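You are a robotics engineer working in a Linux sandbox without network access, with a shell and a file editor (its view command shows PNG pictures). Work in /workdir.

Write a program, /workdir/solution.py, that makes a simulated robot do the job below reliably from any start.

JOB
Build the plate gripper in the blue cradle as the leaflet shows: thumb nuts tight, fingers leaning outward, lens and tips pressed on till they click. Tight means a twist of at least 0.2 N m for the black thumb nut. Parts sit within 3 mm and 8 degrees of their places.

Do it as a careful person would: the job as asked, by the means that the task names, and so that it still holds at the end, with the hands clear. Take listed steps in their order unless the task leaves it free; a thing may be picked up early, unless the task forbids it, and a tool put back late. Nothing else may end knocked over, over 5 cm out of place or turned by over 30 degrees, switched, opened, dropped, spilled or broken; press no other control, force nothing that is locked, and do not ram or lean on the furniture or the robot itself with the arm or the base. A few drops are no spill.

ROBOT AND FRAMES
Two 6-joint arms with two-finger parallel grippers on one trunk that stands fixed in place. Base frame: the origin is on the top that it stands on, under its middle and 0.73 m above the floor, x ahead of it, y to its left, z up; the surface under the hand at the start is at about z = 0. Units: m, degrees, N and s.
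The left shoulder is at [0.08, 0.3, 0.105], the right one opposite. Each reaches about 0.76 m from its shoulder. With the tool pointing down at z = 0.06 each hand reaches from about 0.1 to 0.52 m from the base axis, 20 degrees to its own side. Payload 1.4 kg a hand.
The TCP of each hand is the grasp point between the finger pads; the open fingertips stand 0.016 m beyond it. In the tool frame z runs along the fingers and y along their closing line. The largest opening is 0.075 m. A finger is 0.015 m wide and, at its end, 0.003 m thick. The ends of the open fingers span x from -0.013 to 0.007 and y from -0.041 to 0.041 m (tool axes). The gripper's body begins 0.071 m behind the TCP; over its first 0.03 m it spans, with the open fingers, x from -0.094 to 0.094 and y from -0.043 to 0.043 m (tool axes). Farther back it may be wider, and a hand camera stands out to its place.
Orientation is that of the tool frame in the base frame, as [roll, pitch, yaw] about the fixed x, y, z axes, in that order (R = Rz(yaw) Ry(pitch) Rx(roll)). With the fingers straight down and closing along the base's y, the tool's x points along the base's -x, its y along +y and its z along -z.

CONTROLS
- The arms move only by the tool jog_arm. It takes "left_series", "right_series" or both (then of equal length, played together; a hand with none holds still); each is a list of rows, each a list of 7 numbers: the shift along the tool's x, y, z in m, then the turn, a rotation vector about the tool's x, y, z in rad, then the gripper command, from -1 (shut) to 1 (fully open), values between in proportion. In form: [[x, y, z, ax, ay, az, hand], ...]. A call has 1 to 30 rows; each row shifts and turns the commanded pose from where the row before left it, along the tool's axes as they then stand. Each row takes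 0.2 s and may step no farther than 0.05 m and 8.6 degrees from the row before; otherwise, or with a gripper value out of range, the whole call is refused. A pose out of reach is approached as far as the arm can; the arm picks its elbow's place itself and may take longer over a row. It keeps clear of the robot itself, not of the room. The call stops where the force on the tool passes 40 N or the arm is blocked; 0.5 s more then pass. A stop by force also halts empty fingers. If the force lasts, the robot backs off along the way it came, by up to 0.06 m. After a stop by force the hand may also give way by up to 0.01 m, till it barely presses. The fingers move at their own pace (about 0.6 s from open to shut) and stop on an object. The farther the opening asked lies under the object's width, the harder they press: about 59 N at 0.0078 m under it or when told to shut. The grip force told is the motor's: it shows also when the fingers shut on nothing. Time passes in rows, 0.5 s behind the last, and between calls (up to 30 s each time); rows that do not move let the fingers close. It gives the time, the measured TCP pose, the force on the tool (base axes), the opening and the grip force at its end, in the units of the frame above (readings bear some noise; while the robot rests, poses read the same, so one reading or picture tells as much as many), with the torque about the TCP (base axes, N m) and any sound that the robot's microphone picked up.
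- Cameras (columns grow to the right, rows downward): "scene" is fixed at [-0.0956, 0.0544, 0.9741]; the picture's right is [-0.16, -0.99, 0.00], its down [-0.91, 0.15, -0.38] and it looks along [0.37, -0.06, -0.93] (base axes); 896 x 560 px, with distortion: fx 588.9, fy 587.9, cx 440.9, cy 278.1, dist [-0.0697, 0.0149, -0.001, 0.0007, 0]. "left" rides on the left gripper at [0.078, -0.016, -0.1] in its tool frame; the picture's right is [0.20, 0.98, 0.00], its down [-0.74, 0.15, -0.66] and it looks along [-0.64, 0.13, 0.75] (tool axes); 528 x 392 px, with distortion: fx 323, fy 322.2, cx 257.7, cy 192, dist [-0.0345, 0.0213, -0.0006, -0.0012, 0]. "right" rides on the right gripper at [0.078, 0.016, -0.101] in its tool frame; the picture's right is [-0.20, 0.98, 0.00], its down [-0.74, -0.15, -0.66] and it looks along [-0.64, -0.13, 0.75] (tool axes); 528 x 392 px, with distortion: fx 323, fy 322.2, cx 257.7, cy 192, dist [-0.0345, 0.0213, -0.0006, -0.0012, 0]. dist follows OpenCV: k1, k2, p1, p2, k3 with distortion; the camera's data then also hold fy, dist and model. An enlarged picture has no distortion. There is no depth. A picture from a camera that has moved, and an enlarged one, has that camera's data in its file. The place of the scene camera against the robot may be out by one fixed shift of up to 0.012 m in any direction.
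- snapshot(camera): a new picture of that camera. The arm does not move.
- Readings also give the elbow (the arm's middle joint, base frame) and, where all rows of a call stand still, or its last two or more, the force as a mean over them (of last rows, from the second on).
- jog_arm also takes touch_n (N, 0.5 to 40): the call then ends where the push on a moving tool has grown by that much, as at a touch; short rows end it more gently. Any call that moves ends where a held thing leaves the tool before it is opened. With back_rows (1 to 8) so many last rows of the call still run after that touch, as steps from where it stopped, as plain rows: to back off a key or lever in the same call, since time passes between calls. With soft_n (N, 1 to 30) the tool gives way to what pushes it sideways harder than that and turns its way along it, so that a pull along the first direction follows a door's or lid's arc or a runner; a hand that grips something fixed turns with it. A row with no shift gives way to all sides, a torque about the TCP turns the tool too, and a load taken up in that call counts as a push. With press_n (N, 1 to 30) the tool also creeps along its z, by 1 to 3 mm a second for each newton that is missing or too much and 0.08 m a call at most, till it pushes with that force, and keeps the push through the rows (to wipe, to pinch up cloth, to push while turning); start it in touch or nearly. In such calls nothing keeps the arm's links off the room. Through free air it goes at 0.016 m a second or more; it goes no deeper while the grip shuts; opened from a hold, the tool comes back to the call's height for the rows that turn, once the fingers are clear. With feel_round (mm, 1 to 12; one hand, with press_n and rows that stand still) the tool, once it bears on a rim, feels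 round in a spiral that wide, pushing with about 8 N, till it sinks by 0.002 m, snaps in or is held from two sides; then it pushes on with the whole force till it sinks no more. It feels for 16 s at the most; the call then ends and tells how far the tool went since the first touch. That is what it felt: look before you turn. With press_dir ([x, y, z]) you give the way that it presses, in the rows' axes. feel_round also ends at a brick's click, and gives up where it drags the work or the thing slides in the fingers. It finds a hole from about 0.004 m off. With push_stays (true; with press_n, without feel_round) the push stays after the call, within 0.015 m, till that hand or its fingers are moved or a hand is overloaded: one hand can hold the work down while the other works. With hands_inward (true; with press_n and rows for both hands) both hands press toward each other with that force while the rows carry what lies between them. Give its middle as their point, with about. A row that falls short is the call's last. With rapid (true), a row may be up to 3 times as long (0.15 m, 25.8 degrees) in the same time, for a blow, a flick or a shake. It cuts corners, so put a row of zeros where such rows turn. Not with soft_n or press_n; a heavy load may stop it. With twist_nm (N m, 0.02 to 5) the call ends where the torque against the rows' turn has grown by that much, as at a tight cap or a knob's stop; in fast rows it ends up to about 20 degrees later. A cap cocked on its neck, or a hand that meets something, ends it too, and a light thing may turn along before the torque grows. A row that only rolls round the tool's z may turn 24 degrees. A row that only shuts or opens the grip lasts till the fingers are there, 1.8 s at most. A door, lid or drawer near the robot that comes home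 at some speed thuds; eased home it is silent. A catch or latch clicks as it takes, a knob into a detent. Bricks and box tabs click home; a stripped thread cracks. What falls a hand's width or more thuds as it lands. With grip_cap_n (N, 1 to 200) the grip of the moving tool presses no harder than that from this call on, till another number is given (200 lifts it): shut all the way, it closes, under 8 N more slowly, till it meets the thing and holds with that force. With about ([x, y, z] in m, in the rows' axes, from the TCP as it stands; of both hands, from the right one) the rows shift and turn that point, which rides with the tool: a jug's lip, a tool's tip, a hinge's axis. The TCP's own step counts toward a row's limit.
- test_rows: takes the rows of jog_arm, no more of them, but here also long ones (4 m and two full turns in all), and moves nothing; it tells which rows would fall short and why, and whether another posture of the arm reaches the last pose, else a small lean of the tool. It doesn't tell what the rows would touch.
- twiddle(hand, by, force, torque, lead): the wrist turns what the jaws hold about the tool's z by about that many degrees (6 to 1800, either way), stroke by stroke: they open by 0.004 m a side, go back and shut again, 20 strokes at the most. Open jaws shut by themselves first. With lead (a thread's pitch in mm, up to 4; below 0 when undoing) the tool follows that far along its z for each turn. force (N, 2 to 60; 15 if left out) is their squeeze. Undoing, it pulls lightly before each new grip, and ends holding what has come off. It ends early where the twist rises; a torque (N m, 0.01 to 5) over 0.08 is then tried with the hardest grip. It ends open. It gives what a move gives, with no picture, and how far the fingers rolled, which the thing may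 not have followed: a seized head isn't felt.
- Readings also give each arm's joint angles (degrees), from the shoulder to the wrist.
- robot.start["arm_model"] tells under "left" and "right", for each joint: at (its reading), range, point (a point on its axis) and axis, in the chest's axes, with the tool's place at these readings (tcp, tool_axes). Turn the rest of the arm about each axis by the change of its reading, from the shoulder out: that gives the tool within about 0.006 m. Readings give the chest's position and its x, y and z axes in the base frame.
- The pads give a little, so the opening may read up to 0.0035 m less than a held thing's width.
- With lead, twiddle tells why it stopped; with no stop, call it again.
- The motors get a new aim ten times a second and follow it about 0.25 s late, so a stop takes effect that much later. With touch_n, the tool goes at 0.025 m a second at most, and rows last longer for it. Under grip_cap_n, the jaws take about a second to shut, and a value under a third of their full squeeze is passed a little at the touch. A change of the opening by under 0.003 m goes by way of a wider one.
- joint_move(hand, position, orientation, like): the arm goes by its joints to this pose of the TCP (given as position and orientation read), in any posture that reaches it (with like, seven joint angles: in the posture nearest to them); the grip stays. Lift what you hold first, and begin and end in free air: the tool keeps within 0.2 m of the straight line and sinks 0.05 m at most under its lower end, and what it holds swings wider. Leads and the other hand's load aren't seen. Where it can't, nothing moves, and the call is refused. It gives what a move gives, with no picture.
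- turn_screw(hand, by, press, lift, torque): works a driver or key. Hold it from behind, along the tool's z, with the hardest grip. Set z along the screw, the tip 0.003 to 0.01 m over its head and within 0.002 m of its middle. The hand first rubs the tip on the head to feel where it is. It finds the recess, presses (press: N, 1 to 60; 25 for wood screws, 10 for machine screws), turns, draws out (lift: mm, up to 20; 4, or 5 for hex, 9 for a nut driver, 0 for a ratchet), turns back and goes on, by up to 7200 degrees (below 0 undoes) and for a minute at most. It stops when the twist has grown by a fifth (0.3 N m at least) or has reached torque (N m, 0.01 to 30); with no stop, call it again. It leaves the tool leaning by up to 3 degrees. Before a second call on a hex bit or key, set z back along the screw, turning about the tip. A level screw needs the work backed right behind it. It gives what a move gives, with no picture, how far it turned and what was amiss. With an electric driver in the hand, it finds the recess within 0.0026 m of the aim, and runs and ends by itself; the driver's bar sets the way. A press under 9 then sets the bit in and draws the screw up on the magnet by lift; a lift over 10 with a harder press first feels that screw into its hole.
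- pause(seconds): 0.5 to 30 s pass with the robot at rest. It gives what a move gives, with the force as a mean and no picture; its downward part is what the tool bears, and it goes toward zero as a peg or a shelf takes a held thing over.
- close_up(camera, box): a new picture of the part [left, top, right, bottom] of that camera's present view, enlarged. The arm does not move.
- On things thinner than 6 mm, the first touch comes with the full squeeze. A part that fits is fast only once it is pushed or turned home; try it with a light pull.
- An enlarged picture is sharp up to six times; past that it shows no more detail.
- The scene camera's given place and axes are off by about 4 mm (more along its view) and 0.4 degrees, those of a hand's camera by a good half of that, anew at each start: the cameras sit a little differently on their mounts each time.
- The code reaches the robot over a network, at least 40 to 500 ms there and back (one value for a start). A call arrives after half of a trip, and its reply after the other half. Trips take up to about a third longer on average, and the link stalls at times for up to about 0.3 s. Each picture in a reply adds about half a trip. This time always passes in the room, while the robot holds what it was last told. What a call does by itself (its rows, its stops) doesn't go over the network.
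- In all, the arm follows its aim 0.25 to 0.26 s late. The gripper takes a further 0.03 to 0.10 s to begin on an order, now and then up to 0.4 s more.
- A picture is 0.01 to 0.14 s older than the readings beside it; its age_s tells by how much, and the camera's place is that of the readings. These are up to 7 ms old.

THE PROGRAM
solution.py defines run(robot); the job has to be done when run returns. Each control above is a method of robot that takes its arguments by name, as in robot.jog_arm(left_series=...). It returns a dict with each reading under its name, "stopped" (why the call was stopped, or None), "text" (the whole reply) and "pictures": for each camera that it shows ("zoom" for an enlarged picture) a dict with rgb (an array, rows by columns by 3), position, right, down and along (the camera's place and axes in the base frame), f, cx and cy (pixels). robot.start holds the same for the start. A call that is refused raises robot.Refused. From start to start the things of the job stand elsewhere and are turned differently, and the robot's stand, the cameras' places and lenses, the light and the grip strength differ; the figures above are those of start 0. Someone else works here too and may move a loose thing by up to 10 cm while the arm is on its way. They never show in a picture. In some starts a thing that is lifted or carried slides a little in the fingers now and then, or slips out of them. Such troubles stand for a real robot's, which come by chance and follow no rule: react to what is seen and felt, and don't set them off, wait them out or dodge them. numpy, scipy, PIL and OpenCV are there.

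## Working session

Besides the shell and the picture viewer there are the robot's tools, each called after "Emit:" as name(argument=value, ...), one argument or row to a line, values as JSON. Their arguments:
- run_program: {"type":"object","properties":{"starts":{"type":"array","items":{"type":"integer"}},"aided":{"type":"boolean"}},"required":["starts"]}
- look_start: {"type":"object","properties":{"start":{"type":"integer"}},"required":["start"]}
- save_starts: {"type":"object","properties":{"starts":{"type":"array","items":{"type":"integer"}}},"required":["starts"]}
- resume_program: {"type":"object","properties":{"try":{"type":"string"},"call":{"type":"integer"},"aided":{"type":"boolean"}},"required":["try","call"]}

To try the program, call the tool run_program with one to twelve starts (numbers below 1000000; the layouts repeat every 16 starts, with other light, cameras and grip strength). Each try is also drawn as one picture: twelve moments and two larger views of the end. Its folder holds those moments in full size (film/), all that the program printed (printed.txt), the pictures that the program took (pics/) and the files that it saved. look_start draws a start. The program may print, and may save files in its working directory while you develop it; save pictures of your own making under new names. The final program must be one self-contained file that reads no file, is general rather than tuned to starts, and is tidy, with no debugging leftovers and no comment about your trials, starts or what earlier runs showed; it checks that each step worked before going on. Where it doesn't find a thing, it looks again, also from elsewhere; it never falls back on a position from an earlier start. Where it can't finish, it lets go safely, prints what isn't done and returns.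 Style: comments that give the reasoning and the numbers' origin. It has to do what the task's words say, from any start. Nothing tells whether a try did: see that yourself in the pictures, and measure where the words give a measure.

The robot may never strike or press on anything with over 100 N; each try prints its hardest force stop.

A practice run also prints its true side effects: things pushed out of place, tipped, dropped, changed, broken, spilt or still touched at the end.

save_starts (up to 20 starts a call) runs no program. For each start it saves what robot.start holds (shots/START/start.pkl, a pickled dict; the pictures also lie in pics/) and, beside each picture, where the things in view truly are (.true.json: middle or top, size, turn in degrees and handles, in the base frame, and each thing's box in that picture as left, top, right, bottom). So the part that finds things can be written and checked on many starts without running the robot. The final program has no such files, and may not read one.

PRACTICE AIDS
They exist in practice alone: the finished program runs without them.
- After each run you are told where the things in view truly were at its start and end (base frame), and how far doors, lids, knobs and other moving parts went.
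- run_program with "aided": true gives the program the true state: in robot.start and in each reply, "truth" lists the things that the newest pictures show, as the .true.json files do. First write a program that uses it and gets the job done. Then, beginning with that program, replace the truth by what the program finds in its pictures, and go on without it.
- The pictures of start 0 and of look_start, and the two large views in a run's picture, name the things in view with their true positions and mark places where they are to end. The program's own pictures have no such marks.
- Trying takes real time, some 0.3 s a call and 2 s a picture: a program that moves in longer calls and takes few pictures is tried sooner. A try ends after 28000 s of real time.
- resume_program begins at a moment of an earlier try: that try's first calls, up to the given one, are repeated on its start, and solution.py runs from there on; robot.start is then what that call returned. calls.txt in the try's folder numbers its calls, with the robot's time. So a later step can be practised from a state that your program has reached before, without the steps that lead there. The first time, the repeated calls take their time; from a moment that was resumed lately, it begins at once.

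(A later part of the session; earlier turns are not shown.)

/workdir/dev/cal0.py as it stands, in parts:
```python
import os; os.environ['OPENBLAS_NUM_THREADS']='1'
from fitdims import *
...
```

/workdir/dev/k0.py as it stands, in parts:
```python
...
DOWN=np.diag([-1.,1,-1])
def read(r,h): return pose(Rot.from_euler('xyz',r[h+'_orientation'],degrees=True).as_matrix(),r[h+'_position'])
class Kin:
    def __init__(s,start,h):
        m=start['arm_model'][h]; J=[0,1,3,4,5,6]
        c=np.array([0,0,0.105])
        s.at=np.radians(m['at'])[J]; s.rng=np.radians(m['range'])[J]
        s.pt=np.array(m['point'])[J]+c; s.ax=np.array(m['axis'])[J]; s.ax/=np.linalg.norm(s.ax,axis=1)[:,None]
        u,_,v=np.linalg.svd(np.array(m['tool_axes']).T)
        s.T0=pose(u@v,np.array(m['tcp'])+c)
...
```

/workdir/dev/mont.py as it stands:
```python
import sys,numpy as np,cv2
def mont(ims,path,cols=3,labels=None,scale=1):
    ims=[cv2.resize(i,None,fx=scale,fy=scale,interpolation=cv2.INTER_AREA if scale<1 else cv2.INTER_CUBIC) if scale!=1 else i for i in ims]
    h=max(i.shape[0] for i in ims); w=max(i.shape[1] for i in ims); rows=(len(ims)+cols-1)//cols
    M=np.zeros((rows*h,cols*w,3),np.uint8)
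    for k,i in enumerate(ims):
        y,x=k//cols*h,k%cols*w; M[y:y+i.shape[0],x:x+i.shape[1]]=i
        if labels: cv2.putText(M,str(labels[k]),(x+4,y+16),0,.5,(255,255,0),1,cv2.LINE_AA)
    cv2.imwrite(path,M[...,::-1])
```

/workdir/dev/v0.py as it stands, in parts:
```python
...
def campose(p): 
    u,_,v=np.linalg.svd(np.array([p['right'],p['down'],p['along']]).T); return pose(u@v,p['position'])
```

View /workdir/pics/m0.png

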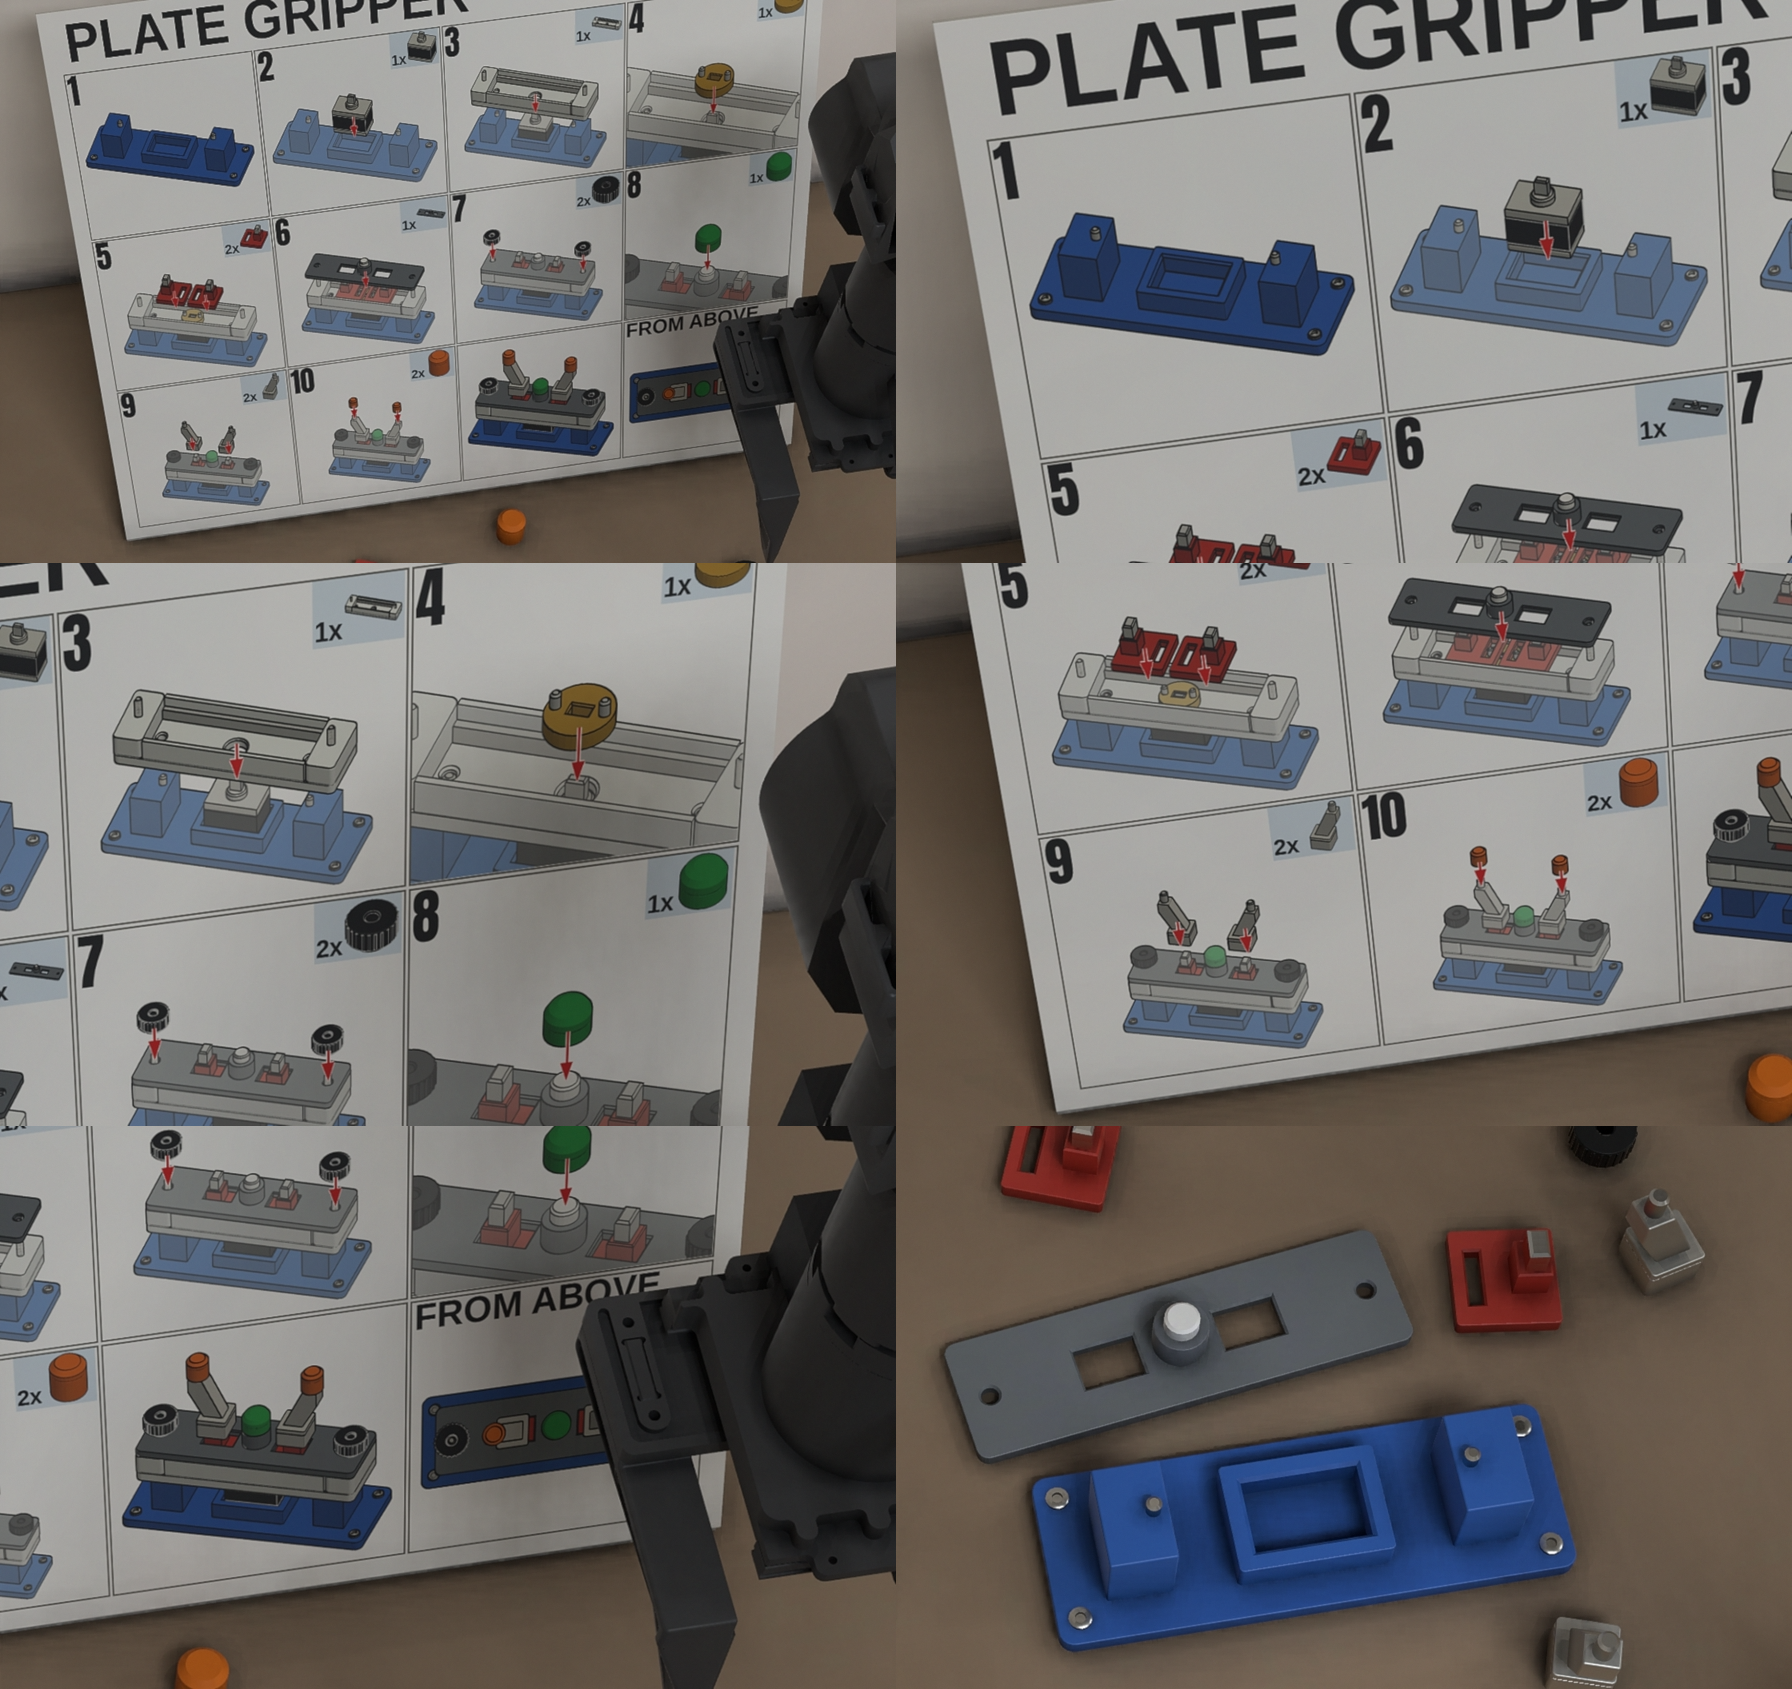

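View /workdir/pics/m1.png

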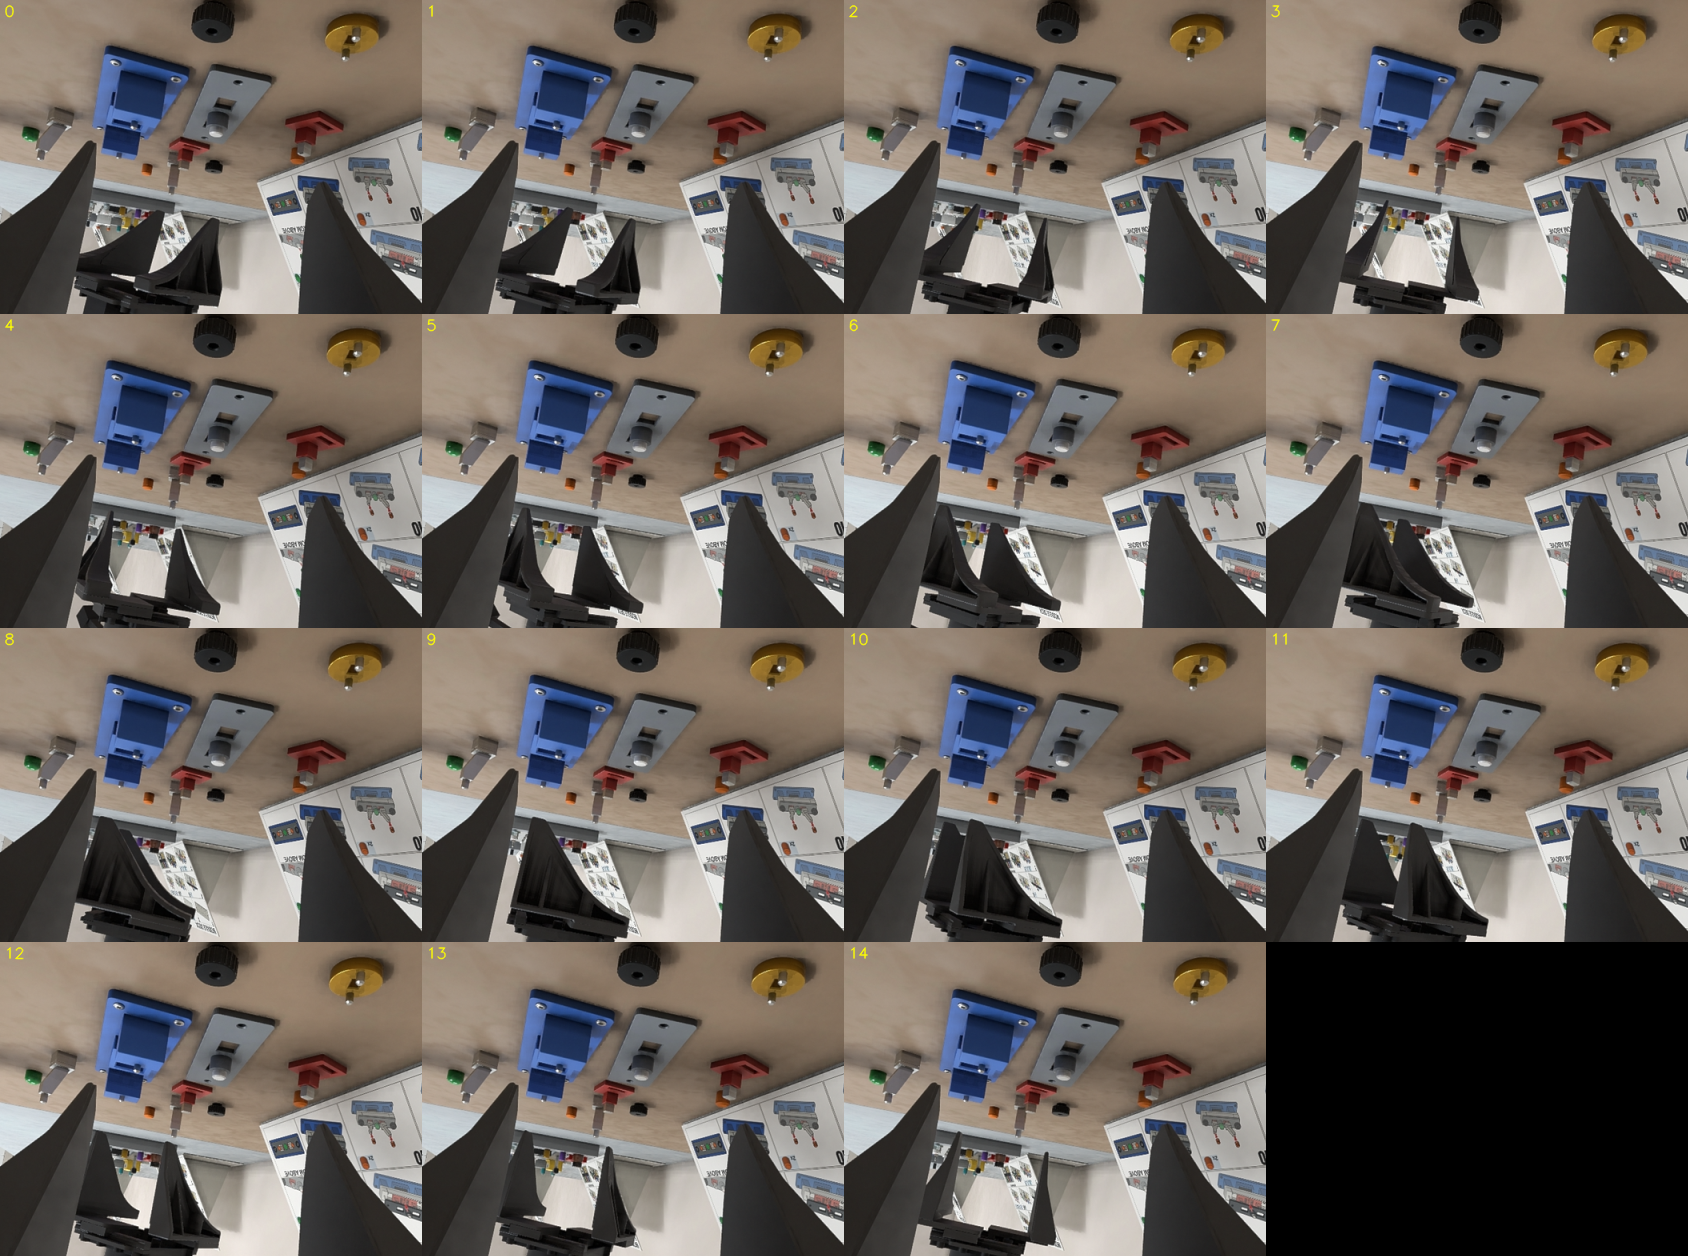

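```bash
mkdir -p /workdir/src; cd /workdir/src; cat > a_kin.py <<'EOF'
import itertools
import os

os.environ.setdefault("OPENBLAS_NUM_THREADS", "1")  # all matrices here are small

import cv2
import numpy as np
from scipy.spatial import ConvexHull
from scipy.spatial.transform import Rotation

MM = 1e-3
DEG = np.pi / 180
EX, EY, EZ = np.eye(3)


# ----------------------------------------------------------------------------
# Rigid motions (4 x 4 matrices; most helpers take whole stacks of them)
# ----------------------------------------------------------------------------

def unit(v):
    return v / np.maximum(np.linalg.norm(v, axis=-1, keepdims=True), 1e-12)


def rot(vector):
    return cv2.Rodrigues(np.asarray(vector, float))[0]


def rotvec(R):
    return Rotation.from_matrix(R).as_rotvec()


def spin(axis, angle):
    """Rotation matrices about coordinate axis 0, 1 or 2."""
    R = np.zeros(np.shape(angle) + (3, 3))
    i, j = (axis + 1) % 3, (axis + 2) % 3
    R[..., axis, axis] = 1
    R[..., i, i] = R[..., j, j] = np.cos(angle)
    R[..., j, i] = np.sin(angle)
    R[..., i, j] = -R[..., j, i]
    return R


def pose(R=np.eye(3), p=(0, 0, 0)):
    T = np.zeros(np.broadcast_shapes(np.shape(R)[:-2], np.shape(p)[:-1]) + (4, 4))
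    T[..., :3, :3], T[..., :3, 3], T[..., 3, 3] = R, p, 1
    return T


def flat(x, y, yaw, z=0.0):
    return pose(spin(2, yaw), np.stack(np.broadcast_arrays(x, y, z), -1))


def inv(T):
    R = np.swapaxes(T[..., :3, :3], -1, -2)
    return pose(R, -(R @ T[..., :3, 3:])[..., 0])


def move(T, X):
    return X @ np.swapaxes(T[..., :3, :3], -1, -2) + (T[..., None, :3, 3] if T.ndim > 2 else T[:3, 3])


def shifted(T, d):
    return pose(p=d) @ T


def nudge(T, origin, x):
    """T shifted by x[:3] and turned by x[3:] about origin."""
    R = rot(x[3:])
    return pose(R, origin - R @ origin + x[:3]) @ T


def gap(A, B):
    """Shift and turn that lead from pose A to pose B, in the axes they are given in."""
    return np.r_[B[:3, 3] - A[:3, 3], rotvec(B[:3, :3] @ A[:3, :3].T)]


def blend(A, B, t):
    return nudge(A, A[:3, 3], gap(A, B) * t)


def yaw_of(T):
    return np.arctan2(T[..., 1, 0], T[..., 0, 0])


def wrap(angle):
    return (angle + np.pi) % (2 * np.pi) - np.pi


# ----------------------------------------------------------------------------
# Kinematics. The lengths are those of robot.start["arm_model"]. The joints are
# yaw, three pitches, wrist swing and roll; the TCP lies 44 mm off the roll axis.
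# ----------------------------------------------------------------------------

SHOULDER = np.array([0.02, 0.0, 0.105])
UPPER_ARM = np.array([0.0, 0.0, 0.26403])
FOREARM = np.array([-0.060, 0.0, 0.245])
WRIST = np.array([0.0, 0.0, 0.074])
TOOL = np.array([0.044, 0.0, 0.1663])
BASES = {"left": np.array([0.06, 0.3, 0.0]), "right": np.array([0.06, -0.3, 0.0])}
LIMITS = np.array([[-148, 148], [-88, 118], [2, 175], [-88, 88], [-88, 88], [-118, 118]]) * DEG


def chain(base, q):
    """Tool pose, and a point on and the direction of each joint's axis."""
    q = np.moveaxis(np.asarray(q, float), -1, 0)
    R1 = spin(2, q[0])
    R2, R3, R4 = (R1 @ spin(1, a) for a in np.cumsum(q[1:4], 0))
    R6 = R4 @ spin(0, q[4]) @ spin(2, q[5])
    p2 = base + R1 @ SHOULDER
    p3 = p2 + R2 @ UPPER_ARM
    p4 = p3 + R3 @ FOREARM
    p5 = p4 + R4 @ WRIST
    points = np.stack([base + 0 * p2, p2, p3, p4, p5, p5], -2)
    axes = np.stack([R1[..., 2], R1[..., 1], R1[..., 1], R1[..., 1], R4[..., 0], R6[..., 2]], -2)
    return pose(R6, p5 + R6 @ TOOL), points, axes


def forward(base, q):
    return chain(base, q)[0]


def jacobian(base, q, point):
    _, points, axes = chain(base, q)
    return np.vstack([np.cross(axes, point - points).T, axes.T])


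def inverse(base, T):
    """Joint angles for tool poses, elbow up; NaN beyond the stretched arm."""
    R = T[..., :3, :3]
    w = T[..., :3, 3] - R @ TOOL - base
    q1 = np.arctan2(w[..., 1], w[..., 0])
    R = spin(2, -q1) @ R
    pitch = np.arctan2(R[..., 0, 2], R[..., 2, 2]) % (2 * np.pi)
    q5 = -np.arcsin(np.clip(R[..., 1, 2], -1, 1))
    q6 = np.arctan2(R[..., 1, 0], R[..., 1, 1])
    r = np.hypot(w[..., 0], w[..., 1]) - SHOULDER[0] - WRIST[2] * np.sin(pitch)
    z = w[..., 2] - SHOULDER[2] - WRIST[2] * np.cos(pitch)
    a, b = UPPER_ARM[2], np.linalg.norm(FOREARM)
    c = (r * r + z * z - a * a - b * b) / (2 * a * b)
    bend = np.arccos(np.where(np.abs(c) <= 1, c, np.nan))
    q2 = np.arctan2(r, z) - np.arctan2(b * np.sin(bend), a + b * np.cos(bend))
    q3 = bend - np.arctan2(FOREARM[0], FOREARM[2])
    return np.stack([q1, q2, q3, pitch - q2 - q3, q5, q6], -1)


def read_pose(reply, hand):
    R = Rotation.from_euler("xyz", reply[hand + "_orientation"], degrees=True)
    return pose(R.as_matrix(), reply[hand + "_position"])


def camera_pose(picture):
    u, _, v = np.linalg.svd(np.array([picture[k] for k in ("right", "down", "along")]).T)
    return pose(u @ v, picture["position"])
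EOF
cd /workdir/dev; cat > g0.py <<'EOF'
import sys; sys.path.insert(0,'/workdir/src')
from a_kin import *
import pickle
from mont import mont
np.set_printoptions(precision=3,suppress=True,linewidth=200)
log,dyn,S=pickle.load(open('../runs/007_start0/log.pkl','rb'))
for l in log[::4]:
    for h in BASES:
        T=read_pose(l['read'],h); q=inverse(BASES[h],T); print(h,q/DEG,l['read'][h+'_joint angles'],np.abs(forward(BASES[h],q)-T).max())
print({k:v for k,v in log[0]['pic'].items() if k!='rgb'})
off=dict(left=np.array([1.42,0.23,-0.11,-2.01,0.25,-1.24])*DEG,right=np.array([1.24,-0.6,0.53,-5.66,0.59,-0.26])*DEG)
mount=pose(rot(np.array([.05,-.02,.02])*DEG),np.array([-1.83,1.36,-.7])*MM)
def true(r,h): return forward(BASES[h],inverse(BASES[h],read_pose(r,h))+off[h])
def rect(l,o,u,v,ur,vr_,k=5):
    p=l['pic']; C=true(l['read'],'left')@inv(read_pose(l['read'],'left'))@camera_pose(p)@mount
    T=inv(C)@true(l['read'],'right')
    a,b=np.meshgrid(np.arange(ur[0],ur[1],1/k),np.arange(vr_[0],vr_[1],1/k))
    X=move(T,(o+a[...,None]*u+b[...,None]*v)*MM); m=(X[...,:2]/X[...,2:]*p['f']+[p['cx'],p['cy']]).astype(np.float32)
    im=cv2.remap((255*(p['rgb']/255.)**.55).astype(np.uint8),m,None,cv2.INTER_CUBIC)
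    for x in range(-100,101,10):
        for y in range(-120,30,10): cv2.circle(im,(int((x-ur[0])*k),int((y-vr_[0])*k)),3 if x==0 or y==0 else 1,(255,255,0),-1)
    return im,inv(T)[:3,3]*1e3
ims=[];lab=[]
for i in (9,10,11,12):
    im,c=rect(log[i],EY*37.5*(1 if 0 else 1),EX,EZ,(-105,35),(-100,25),4); ims.append(im); lab.append(f'{i} +y {c.round()}')
    im,c=rect(log[i],-EY*37.5,EX,EZ,(-105,35),(-100,25),4); ims.append(im); lab.append(f'{i} -y')
im,c=rect(log[3],EX*0,EY,EZ,(-70,70),(-100,25),4); ims.append(im); lab.append(f'3 {c.round()}')
mont(ims,'../pics/m0.png',3,lab)
EOF
python g0.py
```

```text
left [-11.786 -11.95  115.546  60.28   39.225  64.318] [11.8, -12.0, 0.0, 115.6, 60.2, 50.8, -64.3] 3.0184188481996443e-16
right [  33.439   14.108   90.676   75.915   -0.694 -111.269] [33.4, 14.1, 0.0, 90.7, 75.9, 89.3, -111.3] 4.2587461335230614e-16
left [-11.849 -12.036 115.722  60.257  39.251  64.314] [11.9, -12.1, 0.0, 115.8, 60.2, 50.7, -64.3] 2.5673907444456745e-16
right [ 33.483  13.996  90.821  75.942  -0.802 -48.624] [33.5, 14.0, 0.0, 90.8, 75.9, 89.3, -48.6] 1.3530843112619095e-16
left [-11.925 -12.054 115.78   60.236  39.257  64.344] [11.9, -12.1, 0.0, 115.9, 60.2, 50.7, -64.3] 2.498001805406602e-16
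right [33.56  13.922 90.907 75.882 -0.816 15.259] [33.5, 13.9, 0.0, 90.9, 75.9, 89.2, 15.2] 3.3306690738754696e-16
left [-11.889 -12.19  116.034  60.091  39.357  64.355] [11.9, -12.1, 0.0, 116.0, 60.2, 50.7, -64.3] 2.1684043449710089e-16
right [33.692 13.903 90.871 75.945 -0.578 79.384] [33.7, 13.9, 0.0, 90.9, 75.9, 89.4, 79.4] 2.220446049250313e-16
{'position': array([0.268, 0.296, 0.162]), 'right': array([ 0.948,  0.283, -0.148]), 'down': array([ 0.179, -0.087,  0.98 ]), 'along': array([ 0.265, -0.955, -0.134]), 'f': 512.2, 'cx': 253.0, 'cy': 276.9, 'age_s': 0.03}
```

View /workdir/pics/m0.png

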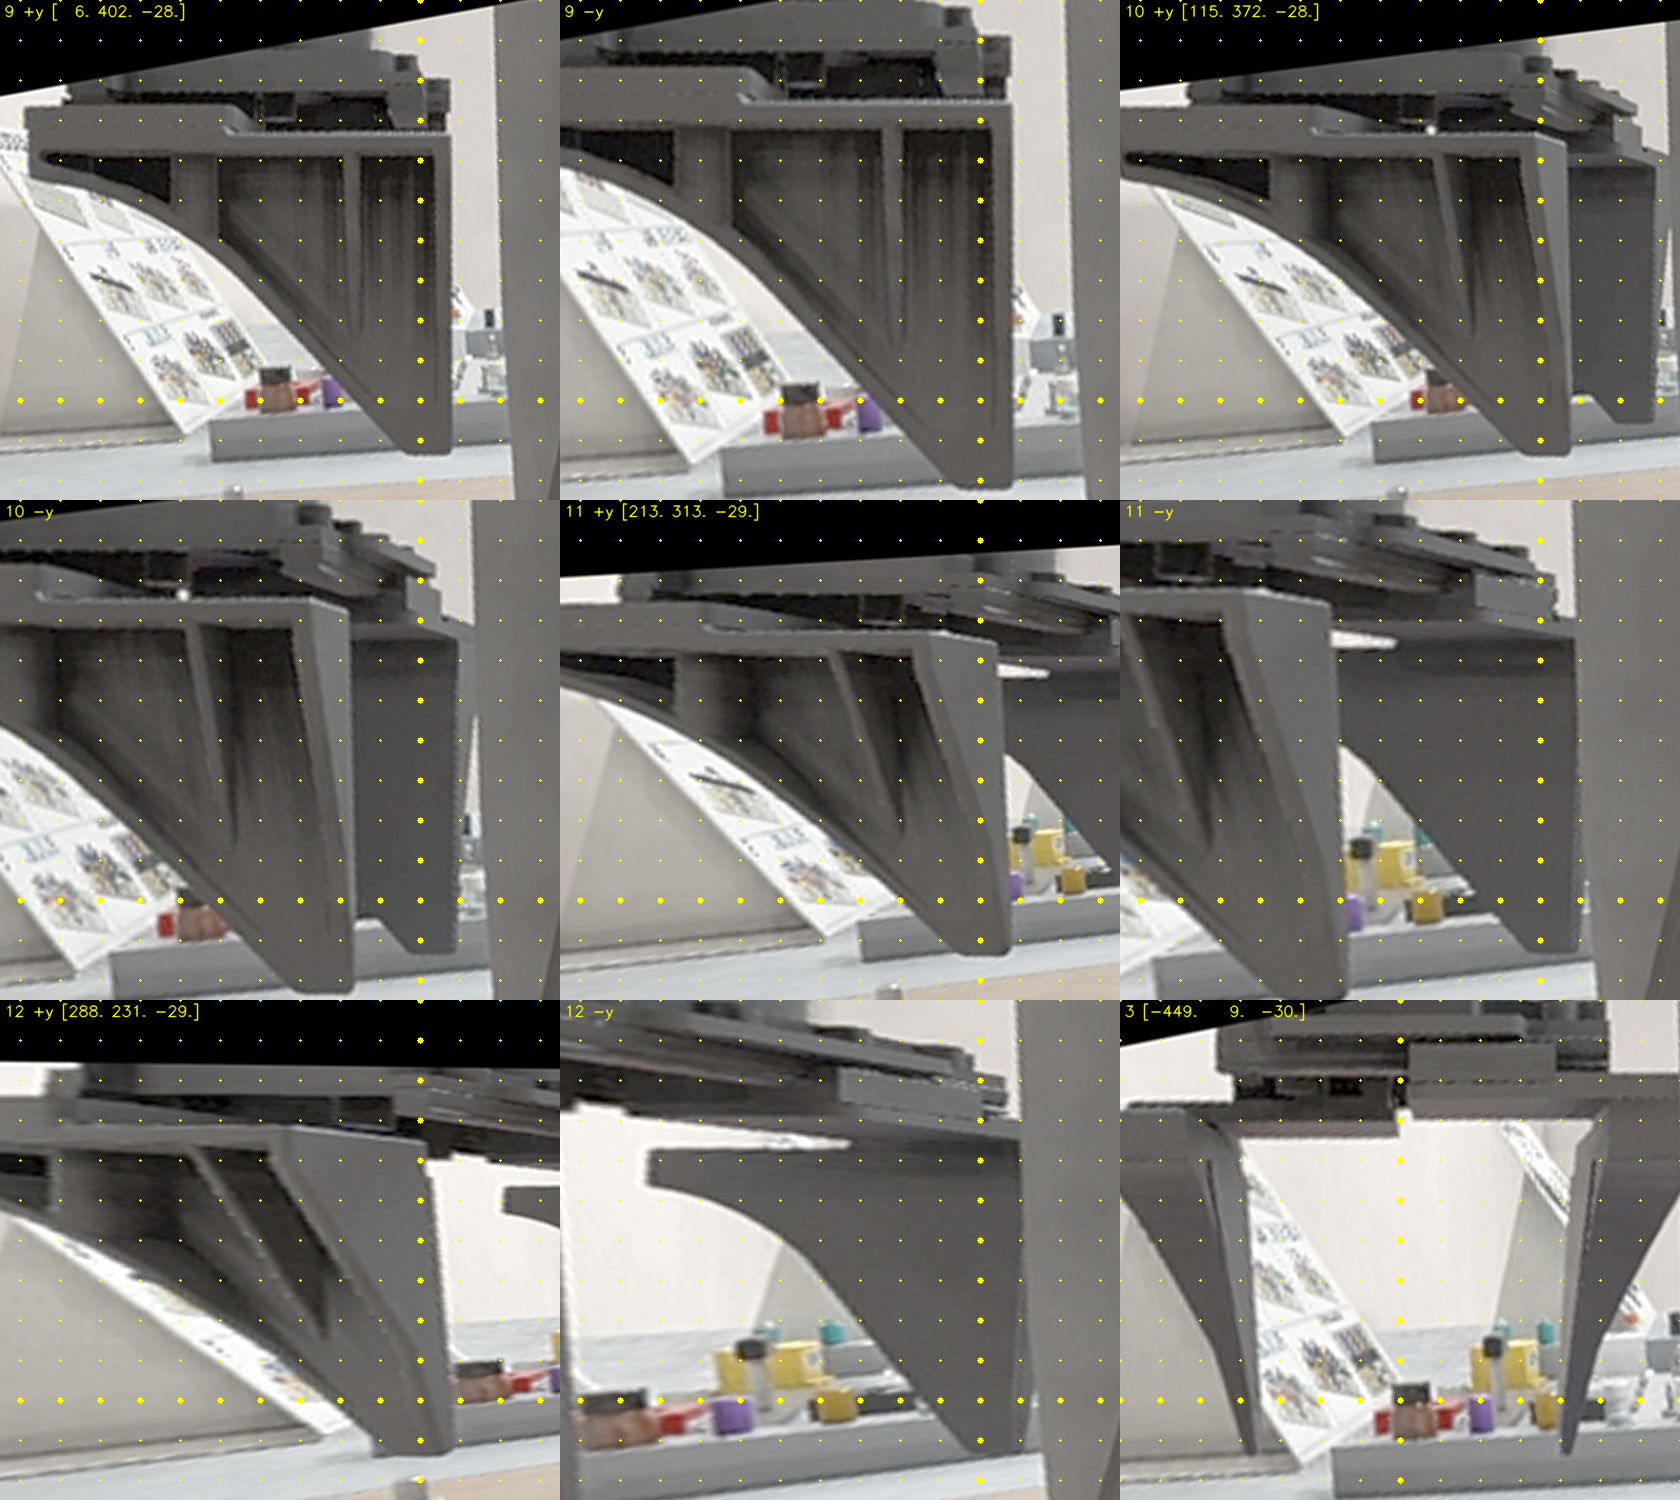

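```bash
cd /workdir/dev; cat > g1.py <<'EOF'
import sys; sys.path.insert(0,'/workdir/src')
from a_kin import *
import pickle
from mont import mont
log,S=pickle.load(open('../runs/006_start1/log.pkl','rb'))
ims=[];lab=[]
for l in log:
    if l['tag'].startswith('own') and l['h']=='right':
        ims.append((255*(l['pic']['rgb']/255.)**.6).astype(np.uint8)); lab.append(f"{l['tag']} {l['read']['right_grip_width']} f{l['pic']['f']} {l['pic']['cx']} {l['pic']['cy']}")
mont(ims,'../pics/m0.png',4,lab,.9)
EOF
python g1.py
```

```text
(no output)
```

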